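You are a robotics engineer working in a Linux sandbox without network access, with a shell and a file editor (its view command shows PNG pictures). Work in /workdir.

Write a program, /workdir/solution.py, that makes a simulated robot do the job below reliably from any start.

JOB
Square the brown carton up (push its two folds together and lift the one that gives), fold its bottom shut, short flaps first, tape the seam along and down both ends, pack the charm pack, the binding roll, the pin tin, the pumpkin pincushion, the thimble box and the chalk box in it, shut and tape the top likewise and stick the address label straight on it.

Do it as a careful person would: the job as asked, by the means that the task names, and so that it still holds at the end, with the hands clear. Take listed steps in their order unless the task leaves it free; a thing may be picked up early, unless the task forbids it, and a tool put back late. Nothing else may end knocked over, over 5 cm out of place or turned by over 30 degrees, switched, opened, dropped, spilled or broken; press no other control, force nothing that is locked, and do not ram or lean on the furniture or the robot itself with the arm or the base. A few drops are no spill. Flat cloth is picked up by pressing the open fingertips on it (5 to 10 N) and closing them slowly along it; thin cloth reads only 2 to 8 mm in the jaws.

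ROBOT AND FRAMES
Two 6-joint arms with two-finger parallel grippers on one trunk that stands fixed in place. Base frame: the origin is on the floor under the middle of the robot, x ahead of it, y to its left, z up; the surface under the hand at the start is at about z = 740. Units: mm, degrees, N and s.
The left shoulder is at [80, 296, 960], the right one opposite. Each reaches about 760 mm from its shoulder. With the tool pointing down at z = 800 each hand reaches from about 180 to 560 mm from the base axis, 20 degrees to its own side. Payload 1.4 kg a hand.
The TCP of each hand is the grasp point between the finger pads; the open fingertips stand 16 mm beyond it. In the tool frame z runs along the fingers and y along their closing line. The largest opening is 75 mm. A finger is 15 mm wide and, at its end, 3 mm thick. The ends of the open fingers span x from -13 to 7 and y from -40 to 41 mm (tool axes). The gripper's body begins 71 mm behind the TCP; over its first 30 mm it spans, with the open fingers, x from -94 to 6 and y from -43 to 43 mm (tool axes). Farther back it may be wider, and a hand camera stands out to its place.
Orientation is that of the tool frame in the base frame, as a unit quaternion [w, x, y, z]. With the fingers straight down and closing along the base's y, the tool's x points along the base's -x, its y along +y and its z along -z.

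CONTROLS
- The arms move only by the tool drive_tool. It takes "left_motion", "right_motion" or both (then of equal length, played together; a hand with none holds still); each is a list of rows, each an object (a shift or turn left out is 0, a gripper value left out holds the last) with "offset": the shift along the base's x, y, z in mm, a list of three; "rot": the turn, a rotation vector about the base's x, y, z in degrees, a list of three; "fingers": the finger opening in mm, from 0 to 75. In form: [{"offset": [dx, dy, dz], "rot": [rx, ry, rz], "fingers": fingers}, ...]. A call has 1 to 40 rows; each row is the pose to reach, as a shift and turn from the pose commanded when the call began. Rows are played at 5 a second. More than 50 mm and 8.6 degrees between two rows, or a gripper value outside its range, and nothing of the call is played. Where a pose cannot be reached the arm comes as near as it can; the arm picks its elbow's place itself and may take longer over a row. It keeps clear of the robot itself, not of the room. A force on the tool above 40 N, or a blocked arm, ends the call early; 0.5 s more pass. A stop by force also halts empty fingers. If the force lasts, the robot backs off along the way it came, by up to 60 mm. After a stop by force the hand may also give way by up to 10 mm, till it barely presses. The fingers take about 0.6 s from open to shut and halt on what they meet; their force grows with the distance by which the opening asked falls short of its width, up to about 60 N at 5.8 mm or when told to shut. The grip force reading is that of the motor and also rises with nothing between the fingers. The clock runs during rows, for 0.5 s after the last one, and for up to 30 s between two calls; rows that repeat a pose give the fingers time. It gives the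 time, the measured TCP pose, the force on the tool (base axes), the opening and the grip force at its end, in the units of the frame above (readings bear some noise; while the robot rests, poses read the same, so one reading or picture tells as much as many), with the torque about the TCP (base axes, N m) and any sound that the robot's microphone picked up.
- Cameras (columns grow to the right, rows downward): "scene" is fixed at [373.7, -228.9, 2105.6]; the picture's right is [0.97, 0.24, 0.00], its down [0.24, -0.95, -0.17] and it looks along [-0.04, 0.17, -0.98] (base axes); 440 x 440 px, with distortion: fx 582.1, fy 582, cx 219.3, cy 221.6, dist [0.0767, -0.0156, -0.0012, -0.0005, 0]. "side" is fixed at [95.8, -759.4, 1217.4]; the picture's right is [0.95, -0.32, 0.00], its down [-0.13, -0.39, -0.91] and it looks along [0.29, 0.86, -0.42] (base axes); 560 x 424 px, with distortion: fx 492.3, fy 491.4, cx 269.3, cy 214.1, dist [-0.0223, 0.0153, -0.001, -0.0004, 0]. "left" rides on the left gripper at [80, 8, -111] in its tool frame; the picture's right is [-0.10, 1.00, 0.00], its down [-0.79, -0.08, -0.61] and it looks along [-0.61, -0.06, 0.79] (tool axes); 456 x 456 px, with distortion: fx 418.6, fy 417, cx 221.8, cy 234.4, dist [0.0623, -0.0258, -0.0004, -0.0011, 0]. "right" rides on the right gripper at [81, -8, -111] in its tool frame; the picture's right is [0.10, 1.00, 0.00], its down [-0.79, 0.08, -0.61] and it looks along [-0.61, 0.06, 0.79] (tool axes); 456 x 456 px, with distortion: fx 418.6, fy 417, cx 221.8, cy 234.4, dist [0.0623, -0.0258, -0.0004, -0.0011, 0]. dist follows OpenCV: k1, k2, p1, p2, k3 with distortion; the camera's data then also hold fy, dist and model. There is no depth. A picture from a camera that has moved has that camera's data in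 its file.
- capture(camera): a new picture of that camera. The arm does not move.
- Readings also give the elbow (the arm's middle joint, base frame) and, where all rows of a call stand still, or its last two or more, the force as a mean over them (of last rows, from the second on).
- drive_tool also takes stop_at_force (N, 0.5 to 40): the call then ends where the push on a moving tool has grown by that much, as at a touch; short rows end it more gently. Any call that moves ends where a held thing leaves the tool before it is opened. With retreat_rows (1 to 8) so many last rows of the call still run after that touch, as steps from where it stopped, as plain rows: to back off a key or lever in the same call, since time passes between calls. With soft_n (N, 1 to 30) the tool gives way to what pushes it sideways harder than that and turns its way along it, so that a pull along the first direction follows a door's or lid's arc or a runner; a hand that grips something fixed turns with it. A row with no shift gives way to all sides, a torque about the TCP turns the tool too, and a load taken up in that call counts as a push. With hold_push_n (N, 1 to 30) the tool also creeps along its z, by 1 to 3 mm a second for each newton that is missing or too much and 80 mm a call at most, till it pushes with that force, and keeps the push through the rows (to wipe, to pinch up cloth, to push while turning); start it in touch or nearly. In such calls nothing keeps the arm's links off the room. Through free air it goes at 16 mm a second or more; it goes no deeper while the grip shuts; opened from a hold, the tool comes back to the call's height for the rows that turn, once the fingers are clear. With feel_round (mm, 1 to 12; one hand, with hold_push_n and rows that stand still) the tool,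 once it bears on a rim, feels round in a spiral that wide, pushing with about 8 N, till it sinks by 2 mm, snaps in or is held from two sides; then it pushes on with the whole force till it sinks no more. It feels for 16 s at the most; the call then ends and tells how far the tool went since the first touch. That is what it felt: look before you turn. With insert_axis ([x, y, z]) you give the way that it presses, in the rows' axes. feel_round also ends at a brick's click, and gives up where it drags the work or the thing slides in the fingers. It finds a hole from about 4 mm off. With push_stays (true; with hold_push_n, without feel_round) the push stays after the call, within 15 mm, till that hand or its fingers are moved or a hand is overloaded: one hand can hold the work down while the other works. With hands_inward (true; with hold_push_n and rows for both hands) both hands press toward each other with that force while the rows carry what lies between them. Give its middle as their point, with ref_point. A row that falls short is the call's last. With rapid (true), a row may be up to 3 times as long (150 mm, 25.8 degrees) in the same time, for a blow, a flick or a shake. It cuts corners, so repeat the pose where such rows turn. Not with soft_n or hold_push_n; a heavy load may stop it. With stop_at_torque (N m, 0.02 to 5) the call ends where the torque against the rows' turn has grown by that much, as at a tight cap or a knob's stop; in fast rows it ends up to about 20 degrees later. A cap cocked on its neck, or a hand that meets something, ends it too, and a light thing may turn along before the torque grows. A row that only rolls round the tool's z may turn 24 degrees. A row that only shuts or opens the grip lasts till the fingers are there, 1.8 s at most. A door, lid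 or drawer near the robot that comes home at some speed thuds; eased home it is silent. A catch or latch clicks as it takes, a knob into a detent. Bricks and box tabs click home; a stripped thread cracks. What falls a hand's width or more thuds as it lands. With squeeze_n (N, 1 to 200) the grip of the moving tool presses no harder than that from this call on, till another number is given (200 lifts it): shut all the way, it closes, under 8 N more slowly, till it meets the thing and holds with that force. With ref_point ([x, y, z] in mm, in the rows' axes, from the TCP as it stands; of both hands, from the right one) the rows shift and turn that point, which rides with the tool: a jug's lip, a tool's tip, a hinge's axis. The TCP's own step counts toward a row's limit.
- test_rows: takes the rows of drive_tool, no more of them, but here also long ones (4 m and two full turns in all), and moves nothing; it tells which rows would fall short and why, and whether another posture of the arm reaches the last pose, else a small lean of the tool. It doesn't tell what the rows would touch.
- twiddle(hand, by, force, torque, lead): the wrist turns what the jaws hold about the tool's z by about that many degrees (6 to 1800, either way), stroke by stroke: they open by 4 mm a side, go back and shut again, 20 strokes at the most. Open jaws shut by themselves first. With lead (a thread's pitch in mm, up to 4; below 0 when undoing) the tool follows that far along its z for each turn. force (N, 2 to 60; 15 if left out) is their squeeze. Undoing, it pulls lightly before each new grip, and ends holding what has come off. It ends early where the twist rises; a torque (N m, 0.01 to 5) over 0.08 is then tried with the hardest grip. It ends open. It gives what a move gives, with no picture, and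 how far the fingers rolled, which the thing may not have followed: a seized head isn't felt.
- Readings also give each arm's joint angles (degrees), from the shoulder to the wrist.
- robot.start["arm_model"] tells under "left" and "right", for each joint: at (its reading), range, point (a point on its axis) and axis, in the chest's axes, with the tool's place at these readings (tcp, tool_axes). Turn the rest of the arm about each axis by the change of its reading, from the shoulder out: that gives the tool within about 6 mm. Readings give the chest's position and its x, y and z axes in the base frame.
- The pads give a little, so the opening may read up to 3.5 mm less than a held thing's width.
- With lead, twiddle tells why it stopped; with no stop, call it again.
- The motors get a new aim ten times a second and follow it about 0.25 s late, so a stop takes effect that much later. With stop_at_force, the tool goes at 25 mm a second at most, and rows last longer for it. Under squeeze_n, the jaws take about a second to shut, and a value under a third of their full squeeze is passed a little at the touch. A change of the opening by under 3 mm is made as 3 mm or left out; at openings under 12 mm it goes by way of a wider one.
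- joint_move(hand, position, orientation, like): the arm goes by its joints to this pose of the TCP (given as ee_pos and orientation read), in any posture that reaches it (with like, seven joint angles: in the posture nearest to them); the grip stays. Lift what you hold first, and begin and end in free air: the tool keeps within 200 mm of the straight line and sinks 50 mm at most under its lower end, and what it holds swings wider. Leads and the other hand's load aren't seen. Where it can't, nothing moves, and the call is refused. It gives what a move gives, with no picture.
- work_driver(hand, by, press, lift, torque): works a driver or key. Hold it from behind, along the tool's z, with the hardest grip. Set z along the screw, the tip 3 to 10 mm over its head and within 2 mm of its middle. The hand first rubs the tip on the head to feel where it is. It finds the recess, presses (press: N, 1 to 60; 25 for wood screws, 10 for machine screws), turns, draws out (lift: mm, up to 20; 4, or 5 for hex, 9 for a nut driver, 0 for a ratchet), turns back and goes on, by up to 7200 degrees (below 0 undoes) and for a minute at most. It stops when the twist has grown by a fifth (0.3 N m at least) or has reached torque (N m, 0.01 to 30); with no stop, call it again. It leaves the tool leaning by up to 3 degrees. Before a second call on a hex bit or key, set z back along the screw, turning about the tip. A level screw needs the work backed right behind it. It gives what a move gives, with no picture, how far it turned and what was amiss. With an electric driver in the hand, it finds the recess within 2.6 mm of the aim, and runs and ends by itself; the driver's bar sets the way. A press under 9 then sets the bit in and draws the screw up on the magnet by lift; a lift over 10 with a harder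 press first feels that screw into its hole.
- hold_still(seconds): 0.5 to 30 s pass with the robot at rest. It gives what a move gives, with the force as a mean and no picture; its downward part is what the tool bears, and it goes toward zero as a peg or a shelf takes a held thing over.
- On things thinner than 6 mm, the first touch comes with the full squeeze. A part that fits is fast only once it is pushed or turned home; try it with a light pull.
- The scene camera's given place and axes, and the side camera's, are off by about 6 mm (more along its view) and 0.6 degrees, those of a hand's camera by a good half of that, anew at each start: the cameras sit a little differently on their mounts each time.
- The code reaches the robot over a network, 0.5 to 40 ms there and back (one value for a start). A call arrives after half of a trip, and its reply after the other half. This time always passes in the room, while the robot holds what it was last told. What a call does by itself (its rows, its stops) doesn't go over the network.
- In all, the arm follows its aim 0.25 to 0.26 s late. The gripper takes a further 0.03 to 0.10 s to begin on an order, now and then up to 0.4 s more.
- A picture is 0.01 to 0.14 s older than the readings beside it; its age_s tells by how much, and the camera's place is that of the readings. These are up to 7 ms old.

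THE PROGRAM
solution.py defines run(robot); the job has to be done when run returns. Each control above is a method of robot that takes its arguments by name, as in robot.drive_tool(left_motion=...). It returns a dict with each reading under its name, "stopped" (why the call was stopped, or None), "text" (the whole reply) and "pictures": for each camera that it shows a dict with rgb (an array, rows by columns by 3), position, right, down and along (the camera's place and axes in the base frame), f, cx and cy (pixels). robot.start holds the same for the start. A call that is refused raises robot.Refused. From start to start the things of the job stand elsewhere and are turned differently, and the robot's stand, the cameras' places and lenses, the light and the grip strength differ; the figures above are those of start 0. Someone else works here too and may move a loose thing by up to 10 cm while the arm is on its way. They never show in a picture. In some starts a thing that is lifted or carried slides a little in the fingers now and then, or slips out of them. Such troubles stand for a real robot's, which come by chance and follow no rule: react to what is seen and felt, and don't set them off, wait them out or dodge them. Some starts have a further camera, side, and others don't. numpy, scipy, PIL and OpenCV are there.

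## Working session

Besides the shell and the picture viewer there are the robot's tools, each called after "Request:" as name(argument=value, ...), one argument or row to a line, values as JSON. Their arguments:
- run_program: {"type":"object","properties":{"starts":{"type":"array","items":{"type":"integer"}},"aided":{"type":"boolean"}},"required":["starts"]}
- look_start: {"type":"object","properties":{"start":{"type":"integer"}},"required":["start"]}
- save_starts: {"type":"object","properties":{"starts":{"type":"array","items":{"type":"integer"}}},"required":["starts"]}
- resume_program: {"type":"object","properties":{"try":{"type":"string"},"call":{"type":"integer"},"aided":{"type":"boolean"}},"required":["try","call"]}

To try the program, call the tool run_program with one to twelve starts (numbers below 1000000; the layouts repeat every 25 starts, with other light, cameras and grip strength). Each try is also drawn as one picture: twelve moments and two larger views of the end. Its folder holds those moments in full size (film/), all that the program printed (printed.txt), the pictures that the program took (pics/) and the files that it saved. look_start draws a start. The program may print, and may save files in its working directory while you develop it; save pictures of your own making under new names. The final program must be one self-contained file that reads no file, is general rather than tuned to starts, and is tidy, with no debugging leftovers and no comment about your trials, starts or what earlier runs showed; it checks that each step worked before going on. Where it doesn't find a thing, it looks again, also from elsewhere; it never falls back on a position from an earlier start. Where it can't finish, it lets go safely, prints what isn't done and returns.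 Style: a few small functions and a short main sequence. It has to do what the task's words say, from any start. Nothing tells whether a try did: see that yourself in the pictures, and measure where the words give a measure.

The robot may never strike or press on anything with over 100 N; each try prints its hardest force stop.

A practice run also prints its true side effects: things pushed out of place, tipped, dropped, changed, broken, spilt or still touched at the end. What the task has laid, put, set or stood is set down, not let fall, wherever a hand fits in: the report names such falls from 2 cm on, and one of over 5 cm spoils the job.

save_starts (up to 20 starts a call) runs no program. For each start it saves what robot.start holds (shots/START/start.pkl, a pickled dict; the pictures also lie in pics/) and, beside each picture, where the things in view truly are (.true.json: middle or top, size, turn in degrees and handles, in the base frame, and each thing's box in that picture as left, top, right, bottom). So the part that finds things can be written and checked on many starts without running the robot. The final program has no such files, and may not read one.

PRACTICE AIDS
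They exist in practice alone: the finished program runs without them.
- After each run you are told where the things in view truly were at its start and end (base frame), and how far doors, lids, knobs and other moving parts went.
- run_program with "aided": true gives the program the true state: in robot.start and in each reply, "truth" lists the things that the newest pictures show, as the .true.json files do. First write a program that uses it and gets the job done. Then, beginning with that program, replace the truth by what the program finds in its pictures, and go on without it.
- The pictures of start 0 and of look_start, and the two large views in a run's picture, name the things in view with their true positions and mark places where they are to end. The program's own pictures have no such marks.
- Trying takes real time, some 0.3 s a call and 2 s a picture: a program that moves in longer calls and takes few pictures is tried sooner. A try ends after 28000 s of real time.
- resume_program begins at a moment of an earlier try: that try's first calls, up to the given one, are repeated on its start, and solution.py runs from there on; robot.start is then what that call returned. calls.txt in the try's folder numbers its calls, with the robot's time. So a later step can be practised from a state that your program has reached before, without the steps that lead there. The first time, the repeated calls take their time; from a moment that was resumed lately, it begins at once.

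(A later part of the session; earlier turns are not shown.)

```bash
cd /workdir && cat src/things.py src/main.py
```

```text
# ---------------------------------------------------------------- the things on the table

RED = like((1.1, 0.1, 0), (0.62, 0.3, 9))
SLATE = like((0.11, 0.3, -0.8), (0.13, 0.22, 1.0))
WHITE = like((0.17, 0.17, 0.65), (0.17, 0.25, 0.7))
PALETTE = dict(table=(0, 0.02, -0.1), teal=(-0.36, 0.06, -0.1), green=(0, -0.45, -0.3), grey=(0.12, 0.23, -0.1),
               white=(0.19, 0.13, 0.5), tan=(0.28, -0.14, 0), purple=(0.46, 0.58, -0.8), pink=(0.5, 0.11, 0),
               orange=(0.66, -0.46, -0.2), red=(1.15, 0.14, -0.9))
REACH = np.any([np.linalg.norm((GRID - shoulder(hand))[..., :2], axis=2) < 800 for hand in SIDE], axis=0)
ROUND = np.array([(cos(a), sin(a), z) for z in (-1, 1) for a in range(0, 360, 30)])
SQUARE = np.tile(CUBE, (3, 1))
PLUMP = np.array([(r * cos(a), r * sin(a), z) for r, z in ((0.65, -1), (1, -0.5), (1, 0.25), (0.6, 0.85)) for a in range(0, 360, 30)])
GOODS = {  # form, size, and the percentages of its colours
    "pumpkin pincushion": (PLUMP, (51, 51, 32), dict(orange=92, green=4, tan=4)),
    "chalk box": (CUBE, (66, 42, 20), dict(white=54, pink=23, red=23)),
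    "thimble box": (CUBE, (36, 36, 32), dict(purple=40, white=38, grey=14, table=8)),
    "binding roll": (ROUND, (52, 52, 38), dict(green=44, tan=40, table=13, white=3)),
    "charm pack": (CUBE, (55, 55, 24), dict(tan=48, grey=31, white=21)),
    "pin tin": (ROUND, (50, 50, 21), dict(white=48, table=21, grey=19, teal=12))}


def placed(numbers):
    """The frame on the table at an x, a y and a yaw."""
    return upright((*numbers[:2], TABLE), numbers[2])


def part(form, centre, size):
    return form * np.array(size) / 2 + centre


def rigid(*parts):
    """The shape of a thing that is made of these convex parts."""
    return lambda numbers: placed(numbers) * np.array(parts)


FLAT = rigid(part(CUBE, (0, 70, 3), (242, 200, 6)), part(CUBE, (0, -70, 10), (242, 200, 5)), part(CUBE, (0, 0, 4), (234, 338, 6)))
GUN = rigid(part(SQUARE, (-90.5, -17, 29), (127, 22, 30)), part(ROUND, (34, 10, 54), (72, 72, 2)))
LABEL = rigid(part(CUBE, (0, 0, 75), (90, 56, 0.4)))
BULK = dict(  # the centres and sizes of the blocks that each thing fills
    carton=[((0, 0, 6), (242, 340, 12))],
    gun=[((-90, -17, 29), (128, 24, 30)), ((34, 10, 29), (108, 80, 58)), ((34, 10, 29), (80, 108, 58)), ((117, -22, 28), (76, 82, 56))],
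    label=[((37.5, 0, 38), (118, 120, 76)), ((0, 0, 75), (90, 56, 2))],
    **{name: [(size[2] / 2 * Z, size)] for name, (_, size, _) in GOODS.items()})


def bulk(name, frame):
    return [Block(frame * Pose(centre), size) for centre, size in BULK[name]]


def note(g, name, frame):
    g.frames[name], g.things[name] = frame, bulk(name, frame)
    return frame


def solids(blocks):
    return [block.corners for block in blocks]


def filled(colours):
    """The tone of anything but bare table, with each edge halfway up its blur."""
    apart = np.linalg.norm((colours - np.float32((0, 0.01, -0.1))) / np.float32((0.085, 0.16, 1.6)), axis=2)
    tones = np.clip(2.5 * (apart / np.maximum(1, 0.42 * cv2.dilate(apart, disc(3))) - 1), -1, 1)
    return cv2.morphologyEx(tones, cv2.MORPH_CLOSE, disc(2))


def card(colours):
    """The tone of brown card, from its dark inside to its grey sheen."""
    warmth = colours[..., 0] + 0.45 * colours[..., 1]
    return np.min([3 - np.abs(warmth - 0.32) / 0.06, 2.6 - 20 * colours[..., 1] - 5 * colours[..., 2].clip(0.2, None) + 1], axis=0).clip(-1, 1)


def likeness(views, mix, height, radius, hidden):
    """For each place on the table, how well the colours round it match a mix, up to 1."""
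    shares = 1e-3
    for view in views:
        colours = view.sample(view.colours, GRID + height * Z).reshape(-1, 3)
        nearest = cdist(colours, list(PALETTE.values()), "sqeuclidean", w=(1, 1, 0.02)).argmin(1).reshape(GRID.shape[:2])
        shares = shares + np.eye(len(PALETTE))[nearest] * view.shows(GRID + height * Z, hidden)[..., None]
    shares = np.abs(cv2.filter2D(shares, -1, disc(radius // 4)))
    return np.sqrt(shares / shares.sum(2, keepdims=True)) @ np.sqrt([mix.get(colour, 0) / 100 for colour in PALETTE])


def ever(views, tone):
    """The places on the table that some picture shows in a tone."""
    return np.any([view.sample(view.free & (tone(view.colours) > 0), GRID) > 0.5 for view in views], axis=0)


def patches(places):
    """The connected patches of a map, less its specks, the largest first."""
    count, numbers = cv2.connectedComponents(cv2.morphologyEx(np.uint8(places), cv2.MORPH_OPEN, disc(2)))
    return sorted((numbers == number for number in range(1, count)), key=np.sum, reverse=True)


def map_clutter(g, views, bare):
    """Notes whatever else stands on the table; what is large and white is a leaning board."""
    g.things["clutter"], g.things["boards"], white = [], [], ever(views, WHITE)
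    seen = np.any([view.shows(GRID, solids(g.blocks() + BODY[2:3]), 4) > 0.99 for view in views], axis=0)
    for lump in patches(seen & ~bare & cv2.erode(g.table, disc(2))):
        board = white[lump].sum() > 500 + 0.5 * lump.sum()
        foot = patches(lump & (np.cumsum(lump, 0) < 8))[0] if board else lump
        centre, size, yaw = cv2.minAreaRect(np.float32(GRID[foot][:, :2]))
        if board:
            face = placed((*centre, wrap(yaw + 90 * np.argmin(size), 180))) * Pose(-min(size) / 2 * X, rotmat(30 * Y))
            g.things["boards"].append(Block(face * Pose((31, 0, 150)), (64, max(size) + 6, 310)))
        else:
            g.things["clutter"].append(Block(placed((*centre, yaw)) + 20 * Z, (*size, 40)))


def find(g, views, name, tone, shape, height, yaws, within=True):
    """The x, y and yaw of a thing, or None if the pictures do not show it."""
    hidden = solids(g.blocks(name, "clutter"))
    numbers, rating = spot(views, tone, shape, height, yaws, hidden, g.table & REACH & within)
    for spread, grain in ((10, 1.2), (4, 0.6)):
        numbers, contrast = fit(views, tone, shape, numbers, spread * vec(1, 1, 1.5 * (len(yaws) > 1)), hidden, grain)
    log(name, numbers, "%.2f %.2f" % (rating, contrast))
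    return numbers if rating > 0.2 and contrast > 0.15 else None


def find_flat(g, views):
    """The frame of the flat carton, with y toward the fold where its short panel lies on top."""
    numbers = find(g, views, "carton", card, FLAT, 8, range(-90, 90, 6))
    if numbers is not None:
        slots = placed(numbers) * np.array([[(x, y + d, 10) for x in (-105, -85, -65, 65, 85, 105) for y in (30, -30)] for d in range(-7, 8)])
        darkness = 0
        for view in views:
            light = view.sample(view.colours[..., 2], slots)
            darkness += (np.median(light, 0) - light.min(0)) * (view.shows(slots, ()).min(0) > 0.99)
        return note(g, "carton", placed(numbers + 180 * Z * darkness.reshape(-1, 2).sum(0).argmax()))


def find_gun(g, views):
    """The frame of the tape gun, with x from its handle to its roller."""
    numbers = find(g, views, "gun", RED, GUN, 48, range(0, 360, 8))
    if numbers is not None:
        return note(g, "gun", placed(numbers))


def find_label(g, views):
    """The frame under the label, with x from its free end onto the feeder."""
    likely = likeness(views, dict(grey=50, white=50), 75, 50, solids(g.blocks("label", "clutter"))) > 0.75
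    numbers = find(g, views, "label", WHITE, LABEL, 75, range(0, 180, 8), likely)
    if numbers is not None:
        ends = placed(numbers) * np.array([[(x, y, 75) for x in (70, -70)] for y in range(-50, 51, 10)])
        slate = sum(view.sample(SLATE(view.colours) * view.free, ends).sum(0) for view in views)
        return note(g, "label", placed(numbers + 180 * Z * slate.argmax()))


def find_good(g, views, name):
    """The frame under one of the goods."""
    form, size, mix = GOODS[name]
    likely = likeness(views, mix, 16, 26, solids(g.blocks(*GOODS, "clutter"))) * (g.table & REACH)
    yaws = range(0, 180, 10) if form is CUBE else (0,)
    numbers = find(g, views, name, filled, rigid(part(form, size[2] / 2 * Z, size)), size[2] / 2, yaws, likely > max(0.85, likely.max() - 0.03))
    if numbers is not None:
        return note(g, name, placed(numbers))


FINDERS = dict(carton=find_flat, gun=find_gun, label=find_label, **{name: functools.partial(find_good, name=name) for name in GOODS})


def take_stock(g, views):
    """Maps the table and notes the frames of all things, with None for those that the pictures do not show."""
    bare = ever(views, lambda colours: -filled(colours))
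    wide = np.uint8(sum(patch for patch in patches(bare) if patch.sum() > 500))
    g.table = cv2.fillConvexPoly(wide, cv2.convexHull(cv2.findNonZero(wide)), 1)
    g.frames = {name: finder(g, views) for name, finder in FINDERS.items()}
    map_clutter(g, views, bare)


def locate(g, name):
    """Looks for a thing where it was last seen, then from other sides and all over the table; gives its frame."""
    brink = GRID[g.table > 0][:, 0].min()
    last = np.mean(solids(g.things[name]), (0, 1)) if name in g.things else vec(brink + 200, 0, TABLE)
    nearer, views = min(SIDE, key=lambda hand: norm(last - shoulder(hand))), []
    for point, turn in [(last, 0), (last, 40), *((vec(brink + 200, y, TABLE), 0) for y in (200, -100, -450))]:
        views += look(g, point, SIDE if views or name == "carton" else [nearer], turn)
        frame = FINDERS[name](g, views)
        if frame is not None:
            return frame
    raise Failed(f"the {name} is not to be seen")


def notice_moves(g, views):
    """Finds the loose things anew where the pictures show bare table in their place."""
    for name in ("gun", "label", *GOODS):
        if name in g.things and g.frames[name] and not packed(g, name):
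            block, hidden = g.things[name][0], solids(g.blocks(name, "clutter"))
            points = block.pose * (0.5 * ROUND * block.half)[None]
            if sum((view.shows(points, hidden) * view.sample(filled(view.colours), points)).mean() for view in views) < -0.3:
                log("MOVED", name)
                g.frames[name] = FINDERS[name](g, views)


def on_table(g, points):
    i, j = np.int32((points - GRID[0, 0])[:, :2].T / 4 + 0.5)
    return g.table[i.clip(0, len(GRID) - 1), j.clip(0, GRID.shape[1] - 1)].all()


def clearance(g, blocks, brink=0):
    """For each place, the mm to the nearest block, or to so far beyond the table's edge."""
    free = cv2.dilate(g.table, disc(brink // 4))
    for solid in solids(blocks):
        cv2.fillConvexPoly(free, cv2.convexHull(np.int32((solid - GRID[0, 0])[:, 1::-1] / 4 + 0.5)), 0)
    return 4 * cv2.distanceTransform(free, cv2.DIST_L2, 5)


def away(point):
    """For each place, the mm along the table to a point."""
    return np.linalg.norm(GRID[..., :2] - point[:2], axis=2)


def touch_table(g, hand):
    """Sets a hand's fingertips on a free place of the table; gives the arm and its joint angles there."""
    arm = g.arms[hand]
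    handy = np.minimum(clearance(g, g.blocks()), 60) - np.abs(away(shoulder(hand)) - 390) / 6 - np.abs(GRID[..., 1]) / 20
    place = GRID.reshape(-1, 3)[handy.argmax()]
    pose, _ = best((tip(place, R) for R in attitudes(hand, place, (10, 25, 40))), lambda p: [room(arm, p, 0, g.blocks())])
    travel(g, hand, pose + 60 * Z, 0)
    g.move(**{hand: pose + 20 * Z})
    hanging = arm.lag[2]
    for depth in range(-10, 40, 5):
        g.move(speed=25, **{hand: pose + -depth * Z})
        if arm.lag[2] < hanging - 12:
            touch = arm, arm.q
            g.move(**{hand: pose + 100 * Z})
            travel(g, hand, PARK[hand], 75)
            return touch
    raise Failed(f"the {hand} hand does not feel the table")


def get_ready(g):
    """Calibrates the arms and the cameras, and finds the things."""
    views = survey(g)
    pairs = matches(views)
    calibrate(g, views, pairs)
    take_stock(g, views)
    g.play({hand: [(PARK[hand], 0 * Z)] for hand in SIDE})
    calibrate(g, views, pairs, [touch_table(g, hand) for hand in SIDE])
    take_stock(g, views)


# ---------------------------------------------------------------- the job

TRIES = 5


def free_hand(g, hand):
    """Takes a hand off the work, and lays down what it carries or looks for what it has lost."""
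    arm, carried = g.arms[hand], g.arms[hand].carried
    arm.point = FINGERTIPS
    if carried and holds(arm, *carried):
        g.move(speed=80, **{hand: arm.goal + max(30, TABLE + 240 - arm.goal.p[2]) * Z})
        return put(g, hand, g.frames[carried[0]])
    if carried:
        name, fallen = carried[0], arm.goal * carried[1].inv()
        note(g, name, placed((*fallen.p[:2], heading(fallen.R[:, 0]))))
        g.frames[name] = g.frames[name] if packed(g, name) else None
    let_go(g, hand, min(75, arm.width + 20))
    g.move(speed=80, **{hand: [arm.goal * Pose(-45 * Z), arm.goal * Pose(-45 * Z) + 40 * Z]})
    park(g, hand)


def recover(g):
    """Frees both hands after some trouble, and looks where things are now."""
    with contextlib.suppress(Failed):
        g.move(left=g.left.pose, right=g.right.pose)
    for hand in ("left", "right", "left"):
        with contextlib.suppress(Failed):
            if g.arms[hand].goal.gap(PARK[hand])[0] > 20 or g.arms[hand].carried:
                free_hand(g, hand)
    with contextlib.suppress(Failed):
        if g.carton:
            track(g, g.carton, *g.doubts)


def attempt(g, step, *details):
    """Tries a step a few times; tells whether it has worked."""
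    for _ in range(TRIES):
        try:
            log("STEP", DEV.n, step.__name__, *details)
            step(g, *details)
            return True
        except (Failed, g.robot.Refused) as trouble:
            log("TROUBLE", trouble)
            print("Trouble:", trouble)
            recover(g)
    return False


def tidy_up(g):
    """Puts the tape gun back where it was found, as nearly as the carton lets it, and the hands out of the way."""
    home = g.homes.get("gun")
    if home and np.any(locate(g, "gun").gap(home) > vec(30, 15)):
        places = [home + (x, y, 0) for x, y in itertools.product((-18, 0, 18), repeat=2)]
        shift(g, "gun", [max(places, key=lambda place: min(8, apart(bulk("gun", place), g.things["carton"])) - place.gap(home)[0] / 4)])
        check(np.all(locate(g, "gun").gap(home) < vec(38, 20)), "the gun is not back in its place")
    park(g)


SHUTTING = [(fold_short_flap, LEFT), (fold_short_flap, RIGHT), (fold_long_flap, FAR), (fold_long_flap, NEAR)]
JOB = {"find the things": [(get_ready,)],
       "square the carton up": [(open_flat,), (square_up,)],
       "fold the bottom shut": [(turn_gun,), (stand_up,), *SHUTTING],
       "tape the bottom": [(tape,)],
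       "turn the carton over": [(lay_down,), (stand_up,)],
       **{f"pack the {name}": [(pack, name)] for name in STOWAGE},
       "fold the top shut": SHUTTING,
       "tape the top": [(tape,)],
       "stick the label on": [(stick_label,)]}


def run(robot):
    g, to_do = Rig(robot), list(JOB)
    while to_do and all(attempt(g, *step) for step in JOB[to_do[0]]):
        to_do.pop(0)
    if not attempt(g, tidy_up):
        to_do.append("put the tape gun back")
    print("Not done: " + "; ".join(to_do) if to_do else "The job is done.")
```

```bash
cd /workdir && cat src/base.py src/plan.py
```

```text
import contextlib
import dataclasses
import functools
import itertools
import math
import re

import cv2
import numpy as np
from scipy.spatial.distance import cdist
from scipy.spatial.transform import Rotation

TABLE = 740.0
X, Y, Z = np.eye(3)
FINGERTIPS = 16 * Z  # in tool axes
SIDE = {"left": 1.0, "right": -1.0}
OTHER = {"left": "right", "right": "left"}
LIMITS = np.array([[-148, 173], [-88, 118], [20, 175], [-88, 88], [2, 178], [-118, 118]], float)
SAG = np.array([0, 0.055, 0.07, 0.3, 0.9, 0])  # degrees for each N m at a joint
PLAY = 0.1  # degrees of slack either way in the first joint
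FRICTION = np.array([0.3, 0.7, 0.7, 0.07, 0.03, 0.03])  # N m
STIFFNESS = np.radians([80, 80, 80, 10, 10, 10])  # N m for each degree that a motor trails its aim


class Failed(Exception):
    """A step could not be done."""


class NoRoom(Failed):
    """A thing was left where it is, for want of room."""


def check(condition, trouble):
    if not condition:
        raise Failed(trouble)


# ---------------------------------------------------------------- geometry

def vec(*a):
    return np.array(a, float)


def norm(v):
    return float(np.linalg.norm(v))


def unit(v):
    return np.asarray(v, float) / norm(v)


def wrap(deg, period=360.0):
    return (deg + period / 2) % period - period / 2


def cos(deg):
    return np.cos(np.radians(deg))


def sin(deg):
    return np.sin(np.radians(deg))


def heading(v):
    return math.degrees(math.atan2(v[1], v[0]))


def rotmat(v):
    return cv2.Rodrigues(np.radians(np.asarray(v, float)))[0]


def rotvec(R):
    return np.degrees(Rotation.from_matrix(R).as_rotvec())


class Pose:
    """A place and an orientation; pose * pose chains them and pose * points moves points."""

    def __init__(self, p=(0, 0, 0), R=None):
        self.p = np.array(p, float)
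        self.R = np.eye(3) if R is None else R

    def __mul__(self, other):
        if isinstance(other, Pose):
            return Pose(self.p + self.R @ other.p, self.R @ other.R)
        return np.asarray(other, float) @ self.R.T + self.p

    def __add__(self, shift):
        return Pose(self.p + shift, self.R)

    def inv(self):
        return Pose(-self.R.T @ self.p, self.R.T)

    def toward(self, other, share):
        return Pose(self.p + share * (other.p - self.p), rotmat(share * rotvec(other.R @ self.R.T)) @ self.R)

    def gap(self, other):
        """Millimetres and degrees to another pose."""
        return norm(other.p - self.p), norm(rotvec(other.R @ self.R.T))


def axes(along, camera_side):
    """Tool axes with the fingers along one direction and the camera toward another."""
    z = unit(along)
    x = unit(camera_side - z * np.dot(camera_side, z))
    return np.column_stack([x, np.cross(z, x), z])


DOWN = axes(-Z, -X)


# ---------------------------------------------------------------- arm model

def shoulder(hand):
    return vec(60, 300 * SIDE[hand], 960)


def joints(hand, pose):
    """Joint angles for a pose, and by how many degrees they keep inside their ranges."""
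    s, R = SIDE[hand], pose.R
    w = pose.p - 166.3 * R[:, 2] - 44.0 * R[:, 0] - shoulder(hand)
    az = math.atan2(w[1], w[0])
    c, n = math.cos(az), math.sin(az)
    A = np.array([[c, n, 0], [-n, c, 0], [0, 0, 1]]) @ R
    yaw = math.asin(max(-1.0, min(1.0, A[1, 2])))
    pitch = math.atan2(-A[2, 2], A[0, 2])
    roll = math.atan2(A[1, 0], A[1, 1])
    r = math.hypot(w[0], w[1]) - 20 - 74 * math.cos(pitch)
    h = w[2] + 74 * math.sin(pitch)
    reach = math.hypot(r, h)
    d = min(max(reach, 20.0), 516.0)
    lift = math.atan2(r, h) - math.acos((264 ** 2 + d * d - 252.24 ** 2) / (528 * d))
    elbow = math.pi - math.acos((264 ** 2 + 252.24 ** 2 - d * d) / (528 * 252.24)) + 0.24017
    q = np.degrees([-s * az, lift, elbow, pitch + math.pi / 2 - lift - elbow,
                    math.pi / 2 + s * yaw, -s * roll])
    return q, min((q - LIMITS[:, 0]).min(), (LIMITS[:, 1] - q).min(), 515 - reach)


def forward(hand, q):
    """The tool's pose at these joint angles, and each joint's point and axis."""
    s = SIDE[hand]
    links = ((shoulder(hand), -s * Z, q[0]), (20 * X, Y, q[1]), (264 * Z, Y, q[2] - 90),
             (vec(245, 0, 60), Y, q[3]), (74 * X, s * Z, q[4] - 90), (0 * X, -s * X, q[5]))
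    p, R, points, hinges = np.zeros(3), np.eye(3), [], []
    for shift, axis, angle in links:
        p = p + R @ shift
        points.append(p)
        hinges.append(R @ axis)
        R = R @ rotmat(axis * angle)
    tool = Pose(p + R @ vec(166.3, 0, -44), R @ np.column_stack([-Z, Y, X]))
    return tool, np.array(points), np.array(hinges)


def sag(hand, q):
    """How far each joint gives under the arm's own weight."""
    tool, P, A = forward(hand, q)
    centres = np.array([(P[1] + P[2]) / 2, (P[2] + P[3]) / 2, P[4], P[4] + 20 * tool.R[:, 2], P[4] + 80 * tool.R[:, 2]])
    weights = vec(1.3, 0.9, 0.45, 0.35, 0.6) * 9.81e-3
    moments = np.array([weights[max(j - 1, 0):] @ (centres[max(j - 1, 0):] - P[j]) for j in range(6)])
    return SAG * (moments[:, 0] * A[:, 1] - moments[:, 1] * A[:, 0])


def subdivide(hands, a, b):
    """Even steps between two sets of joint angles, each short enough for one row."""
    count, haste = 0.5, 2
    while haste > 1:
        count = math.ceil(count * haste)
        steps = np.linspace(a, b, count + 1)
        ways = [[forward(hand, q[k])[0] for q in steps] for k, hand in enumerate(hands)]
        haste = np.max([p.gap(q) / vec(44, 7.6) for way in ways for p, q in zip(way, way[1:])])
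    return steps[1:]


class Arm:
    """One arm, with the errors between what its motors read and where it truly is."""

    def __init__(self, name):
        self.name = name
        self.motors = np.zeros(6)
        self.errors = np.zeros(15)  # joint offsets, base shift, camera shift, camera turn
        self.push = np.zeros(3)  # the force that the tool is to exert
        self.point = FINGERTIPS  # where on the tool it does so
        self.carried = None  # the name of what it carries, and the grasp
        self.load = (0.0, np.zeros(3))  # the weight carried, and where on the tool
        self.held = np.zeros((0, 4))  # balls that fill what is carried, in tool axes
        self.idle = True  # whether it may be sent out of the other arm's way
        self.astray = False  # whether a stop has left its aim known only roughly

    def true(self, q):
        return forward(self.name, q + self.errors[:6] + sag(self.name, q))[0] + self.errors[6:9]

    def angles(self, pose):
        q = joints(self.name, pose + -self.errors[6:9])[0] - self.errors[:6]
        return q - sag(self.name, q)

    def command(self, pose, push):
        """The motor angles to aim at for the soft arm to stand at a pose while it pushes, short of aiming into the robot's body."""
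        q = self.angles(pose)
        tool, P, A = forward(self.name, q)
        moments = np.cross(tool * self.point - P, push) + np.cross(tool * self.load[1] - P, Z * self.load[0])
        torques = (moments * A).sum(1) / 1000
        for share in (1, 0.9, 0.8, 0.7, 0.6, 0.5):
            aim = np.clip(q + share * (torques / STIFFNESS + torques * SAG), *LIMITS.T)
            if not push.any() or off_body(self, aim) > -2:
                break
        return aim

    def give(self, way):
        """The millimetres that the working point yields to a newton in a direction."""
        tool, P, A = forward(self.name, self.angles(self.goal))
        return (np.cross(A, tool * self.point - P) @ way) ** 2 @ np.radians(1 / STIFFNESS) / 1000

    @property
    def lag(self):
        return self.goal * self.point - self.pose * self.point

    def margin(self, pose):
        q, room = joints(self.name, pose + -self.errors[6:9])
        q = q - self.errors[:6]
        return min(room, (q - LIMITS[:, 0]).min(), (LIMITS[:, 1] - q).min(), (q[2] - 35) / 2)

    def update(self, reply):
        w, x, y, z = reply[self.name + "_orientation"]
        self.read = Pose(reply[self.name + "_ee_pos"], Rotation.from_quat([x, y, z, w]).as_matrix())
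        q = joints(self.name, self.read)[0]
        self.motors = vec(np.clip(self.motors[0], q[0] - PLAY, q[0] + PLAY), *q[1:])
        self.force = np.array(reply[self.name + "_wrist_force"])
        self.width = reply[self.name + "_gripper_width"]

    @property
    def q(self):
        """The joint angles, less what the joints give under the tool's push."""
        torques = STIFFNESS * (joints(self.name, self.aim)[0] - self.motors)
        return self.motors - SAG * (torques - np.clip(torques, -FRICTION, FRICTION))

    @property
    def pose(self):
        return self.true(self.q)


class Rig:
    """The robot, driven in true poses."""

    def __init__(self, robot):
        self.robot = robot
        self.left, self.right = Arm("left"), Arm("right")
        self.arms = {"left": self.left, "right": self.right}
        self.errors = np.zeros(6)  # shift and turn of the scene camera
        self.things = {}  # the blocks that each known thing fills
        self.frames = {}  # where each was last seen
        self.homes = {}  # and where it was first picked up
        self.carton = None
        self.doubts = ()  # how else the carton may be
        self.spot = None  # the frame on the table in which the carton is worked on
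        self.table = None  # a map of the table
        self.note(robot.start)
        for arm in self.arms.values():
            arm.aim = arm.read
            arm.goal = arm.pose

    def blocks(self, *but):
        return [b for name, blocks in self.things.items() if name not in but for b in blocks]

    def note(self, reply):
        self.reply = reply
        for arm in self.arms.values():
            arm.update(reply)

    def play(self, tracks, fingers=None, **options):
        """Plays a list of (pose, push) for each hand, easing in and out."""
        arms = [self.arms[name] for name in tracks]
        stations = [[joints(arm.name, arm.aim)[0]] + [arm.command(*row) for row in tracks[arm.name]] for arm in arms]
        stations = np.array(stations).swapaxes(0, 1)
        for arm in arms:
            arm.idle = False
        steps = [stations[0]] + [q for a, b in zip(stations, stations[1:]) for q in subdivide(list(tracks), a, b)]
        for first in range(0, len(steps) - 1, 38):
            q = np.pad(steps[first:first + 39], ((1, 2), (0, 0), (0, 0)), "edge")
            aims = [[forward(name, a)[0] for a in (q[:-2, k] + q[1:-1, k] + q[2:, k]) / 3] for k, name in enumerate(tracks)]
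            for arm, poses in zip(arms, aims):
                rows = [{"offset": (a.p - arm.aim.p).tolist(), "rot": rotvec(a.R @ arm.aim.R.T).tolist()} for a in poses]
                if fingers and arm.name in fingers:
                    rows[0]["fingers"] = float(fingers[arm.name])
                options[arm.name + "_motion"] = rows
            self.note(self.robot.drive_tool(**options))
            short = re.search(r"as far as the arm can: rows? (\d+)", self.reply["text"])
            if self.reply["stopped"]:
                self.break_off({arm: arm.read for arm in self.arms.values()})
            if short:
                self.break_off({arm: [arm.aim, *poses][int(short[1]) - 1] for arm, poses in zip(arms, aims)})
            for arm, poses in zip(arms, aims):
                arm.aim, (arm.goal, arm.push) = poses[-1], tracks[arm.name][-1]

    def break_off(self, aims):
        """Notes where a call that ended early has left the arms aimed."""
        for arm, aim in aims.items():
            arm.aim, arm.astray = aim, True
            arm.goal, arm.push = arm.pose, np.zeros(3)
        raise Failed("an arm was stopped")

    def settle(self, arm):
        """Tells an arm in free air its aim outright, so that rows count from a known pose again."""
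        x, y, z, w = Rotation.from_matrix(arm.aim.R).as_quat()
        with contextlib.suppress(self.robot.Refused):
            self.note(self.robot.joint_move(hand=arm.name, position=arm.aim.p.tolist(), orientation=[w, x, y, z]))
            arm.astray = False

    def move(self, speed=150, spin=36, fingers=None, push=None, rest=0, **goals):
        """Moves the hands in straight lines through their waypoints, in step; a new push builds up on the first leg."""
        ways = {name: goals.pop(name) for name in SIDE if name in goals}
        ways = {name: [self.arms[name].goal] + (w if isinstance(w, list) else [w]) for name, w in ways.items()}
        pushes = {name: (self.arms[name].push, (push or {}).get(name, np.zeros(3))) for name in ways}
        tracks = {name: [] for name in ways}
        for k in range(1, max(map(len, ways.values()))):
            legs = {name: (w[min(k - 1, len(w) - 1)], w[min(k, len(w) - 1)]) for name, w in ways.items()}
            far, angle = np.max([a.gap(b) for a, b in legs.values()], axis=0)
            change = max(norm(b - a) for a, b in pushes.values()) if k == 1 else 0
            rows = max(1, math.ceil(5 * max(far / speed, angle / spin) + change / 4 - 0.01))
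            for name, (a, b) in legs.items():
                old, new = pushes[name]
                tracks[name] += [(a.toward(b, s), new if k > 1 else old + s * (new - old)) for s in np.arange(1, rows + 1) / rows]
        self.play({name: t + t[-1:] * rest for name, t in tracks.items()}, fingers, **goals)

    def lead(self, hand, poses, ways=None, near=4):
        """Leads a hand through poses against a spring, pushing each way as hard as it takes."""
        arm = self.arms[hand]
        force = norm(arm.push)
        for pose, way in zip(poses, ways or itertools.repeat(-Z)):
            for _ in range(6):
                self.move(speed=60, push={hand: force * way}, **{hand: pose})
                lag = arm.lag @ way
                force = np.clip(force + 1.5 * lag / (arm.give(way) + 0.3), 0, 14)
                if abs(lag) < near:
                    break
            check(lag < 14, "something is in a hand's way")

    def wait(self, seconds):
        self.note(self.robot.hold_still(seconds=seconds))

    def grip(self, rows=2, squeeze=None, **widths):
        options = {} if squeeze is None else {"squeeze_n": squeeze}
        self.play({name: [(self.arms[name].goal, self.arms[name].push)] * rows for name in widths}, widths, **options)


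# ---------------------------------------------------------------- keeping clear

CUBE = np.array(list(itertools.product((-1, 1), repeat=3)))


class Block:
    """A box-shaped obstacle."""

    def __init__(self, pose, size):
        self.pose, self.half = pose, np.asarray(size, float) / 2

    @property
    def corners(self):
        return self.pose * (CUBE * self.half)


def upright(p, yaw=0.0):
    return Pose(p, rotmat(yaw * Z))


def tip(p, R):
    """The tool pose with these axes whose fingertips are at p."""
    return Pose(p - 16 * R[:, 2], R)


def attitudes(hand, p, leans=(10, 22, 34, 46, 58, 68), turns=range(-90, 91, 30), rolls=range(-100, 101, 25)):
    """Tool axes to choose from at a point: leaning away from the shoulder, turned to either side, and rolled."""
    out = heading(p - shoulder(hand))
    return [rotmat((out + t) * Z) @ rotmat(-a * Y) @ rotmat((r - t) * Z) @ DOWN for a in leans for t in turns for r in rolls]


def sticks(R, normal):
    """Whether fingertips with these axes meet a face with their pads; the rest of a finger is slippery."""
    x, y, z = normal @ R
    return abs(x) < -0.9 * z and abs(y) < sin(55)


@functools.cache
def gripper_balls(width):
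    """Balls (x, y, z, radius) that fill the gripper in tool axes, the fingertips first."""
    finger = ((16, 2, (-5, 4)), (0, 4.5, (-19, -8, 2)), (-18, 7.5, (-32, -16, -1)), (-34, 10, (-52, -28, -4)), (-52, 12, (-84, -58, -32, -6)))
    balls = [(x, s * (width / 2 + r), z, r) for z, r, xs in finger for x in xs for s in (1, -1)]
    balls += [(x, y, -68, 13) for x in (-82, -57, -32, -7) for y in (-31, 0, 31)]
    balls += [(-44, 0, z, 31) for z in (-95, -120, -145, -170)]
    return np.array(balls + [(x, 0, -117, 8) for x in (0, 20, 40, 60)] + [(88, 0, -113, 22)], float)


def lowest(pose, width):
    """The height of the gripper's lowest point."""
    balls = gripper_balls(round(width))
    return ((pose * balls[:, :3])[:, 2] - balls[:, 3]).min()


def arm_balls(arm, pose, width):
    """Balls that fill the gripper, the wrist and the arm, and last what it holds."""
    s, q = SIDE[arm.name], joints(arm.name, pose)[0]
    out = vec(cos(q[0]), -s * sin(q[0]), 0)
    pitch = q[1:4].sum() - 90
    ahead, above = out * cos(pitch) - Z * sin(pitch), out * sin(pitch) + Z * cos(pitch)
    wrist = pose * vec(-44, 0, -166.3)
    root = shoulder(arm.name) + 20 * out
    elbow = root + 264 * (out * sin(q[1]) + Z * cos(q[1]))
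    shares = np.array([[0], [0.2], [0.4], [0.6], [0.8]])
    links = np.vstack([wrist + 40 * above, wrist + 80 * above, wrist - 37 * ahead,
                       (wrist - 74 * ahead) * (1 - shares) + elbow * shares, elbow * (1 - shares) + root * shares])
    balls = gripper_balls(round(width))
    return (np.vstack([pose * balls[:, :3], links, pose * arm.held[:, :3]]),
            np.concatenate([balls[:, 3], [38] * 8, [72], [38] * 4, arm.held[:, 3]]))


def distances(points, blocks):
    """Signed distance from each point to the nearest block."""
    p, R, half = (np.array(a) for a in zip(*((b.pose.p, b.pose.R, b.half) for b in blocks)))
    d = np.abs((points - p[:, None]) @ R) - half[:, None]
    return (np.linalg.norm(np.maximum(d, 0), axis=2) + np.minimum(d.max(2), 0)).min(0)


def lining(blocks):
    """Balls (x, y, z, radius) that line the sides of some lying blocks."""
    balls = []
    for block in blocks:
        radius = max(10, block.half.min())
        xs, ys = (np.linspace(-1, 1, 1 + math.ceil(half / radius)) for half in block.half[:2])
        centres = block.pose * ([(x, y, 0) for x in xs for y in ys if 1 in (abs(x), abs(y))] * (block.half - radius))
        balls.append(np.insert(centres, 3, radius, 1))
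    return np.vstack(balls)


def apart(blocks, others):
    """The gap between two sets of blocks."""
    balls = lining(blocks)
    return (distances(balls[:, :3], others) - balls[:, 3]).min()


def between(one, other):
    """The gap between two sets of balls."""
    return (cdist(one[0], other[0]) - one[1][:, None] - other[1]).min()


BODY = [Block(Pose(p), size) for p, size in (((55, 300, 930), (115, 115, 140)), ((55, -300, 930), (115, 115, 140)),
                                             ((40, 0, 845), (260, 860, 80)), ((-55, 0, 1300), (80, 80, 900)))]


def off_body(arm, q):
    """The gap between the robot's body and a hand or its wrist at these motor angles."""
    points, radii = arm_balls(arm, forward(arm.name, q)[0], arm.width)
    return (distances(points[:56], BODY) - radii[:56]).min()


def gap(arm, pose, width, blocks, touched=(), other=None):
    """The millimetres that an arm keeps from everything; its fingertips may meet the table and what is touched."""
    points, radii = balls = arm_balls(arm, pose, width)
    gaps = [(points[10:, 2] - radii[10:]).min() + 8 - TABLE]
    if (distances(points[:56], BODY) - radii[:56]).min() < 45:
        gaps.append(off_body(arm, arm.angles(pose)))
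    if blocks:
        gaps.append((distances(points, blocks) - radii).min())
    if touched:
        gaps.append((distances(points[16:], touched) - radii[16:]).min())
    if other:
        gaps.append(between(balls, other) - 10)
    return min(gaps)


def room(arm, pose, *surroundings):
    """The least that a pose leaves to spare, in degrees of a joint or in millimetres."""
    margin = arm.margin(pose)
    return margin - 50 if margin < 0 else min(margin, gap(arm, pose, *surroundings))


def route(hand, start, end, spare):
    """Joint angles that lead from start to end and keep clear, grown as a tree from either end."""
    ends = [(q, spare(q) - 2) for q in (start, end)]

    def free(a, b):
        steps = np.linspace(a, b, 2 + int(np.abs(b - a).max() / 2))
        return all(spare(q) >= min(20, *(least + norm(q - e) / 2 for e, least in ends)) for q in steps[::-1])

    if free(start, end):
        return [start, end]
    trees, rng = ([[start]], [[end]]), np.random.default_rng(0)
    for k in range(3000):
        mine, theirs = trees[k % 2], trees[1 - k % 2]
        way = mine[int(len(mine) * rng.random() ** 2)]
        q = np.clip(way[-1] + rng.normal(0, 1, 6) * rng.uniform(5, 30), LIMITS[:, 0] + 8, LIMITS[:, 1] - 8)
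        if k % 4 < 2:
            q = joints(hand, forward(hand, way[-1])[0] + (rng.normal(0, 0.6, 3) + Z) * rng.uniform(10, 70))[0].clip(*LIMITS.T)
        if free(way[-1], q):
            mine.append(way + [q])
            near = min(theirs, key=lambda w: norm(w[-1] - q))
            if free(q, near[-1]):
                return (mine[-1] + near[::-1])[::-1 if k % 2 else 1]
    raise Failed("no free way for the arm")


def partner(g, hand):
    """The balls of the other arm, unless it can make way."""
    other = g.arms[OTHER[hand]]
    return None if other.idle else arm_balls(other, other.pose, other.width)


def travel(g, hand, goal, width=None):
    """Takes a hand to a pose, clear of everything, and sets its fingers."""
    arm, other, blocks = g.arms[hand], g.arms[OTHER[hand]], g.blocks()
    start, end = arm.angles(arm.goal), arm.angles(goal)
    if width is not None and width < arm.width - 5:
        g.grip(**{hand: width})
    arm.idle, balls = False, arm_balls(other, other.pose, other.width)
    if other.idle and min(between(arm_balls(arm, arm.true(q), 75), balls) for q in np.linspace(start, end, 12)) < 50:
        park(g, other.name)
        balls = arm_balls(other, other.pose, other.width)

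    def spare(q):
        pose = forward(hand, q)[0]
        sound = norm(joints(hand, pose)[0] - q) < 1 and norm((pose * vec(-44, 0, -166) - shoulder(hand))[:2]) > 70
        return gap(arm, arm.true(q), max(arm.width, width or 0), blocks, (), balls) if sound else -np.inf

    if arm.margin(goal) < -5 or spare(end) < -5:
        raise Failed(f"the {hand} hand cannot get to {np.round(goal.p)}")
    g.play({hand: [(arm.true(q), 0 * Z) for q in route(hand, start, end, spare)[1:]]}, None if width is None else {hand: width})
    if arm.astray:
        g.settle(arm)


def best(options, rate):
    """The option whose worst rating is highest, and that rating; rate yields an option's ratings one by one."""
    winner, record = None, -np.inf
    for option in options:
        worst = np.inf
        for rating in rate(option):
            worst = min(worst, rating)
            if worst <= record:
                break
        else:
            winner, record = option, worst
    return winner, record


PARK = {hand: Pose((230, 480 * s, 990), rotmat(30 * s * Z) @ DOWN) for hand, s in SIDE.items()}


def park(g, *hands):
    for hand in hands or SIDE:
        if g.arms[hand].goal.gap(PARK[hand])[0] > 20:
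            travel(g, hand, PARK[hand])
        g.arms[hand].idle = True
```

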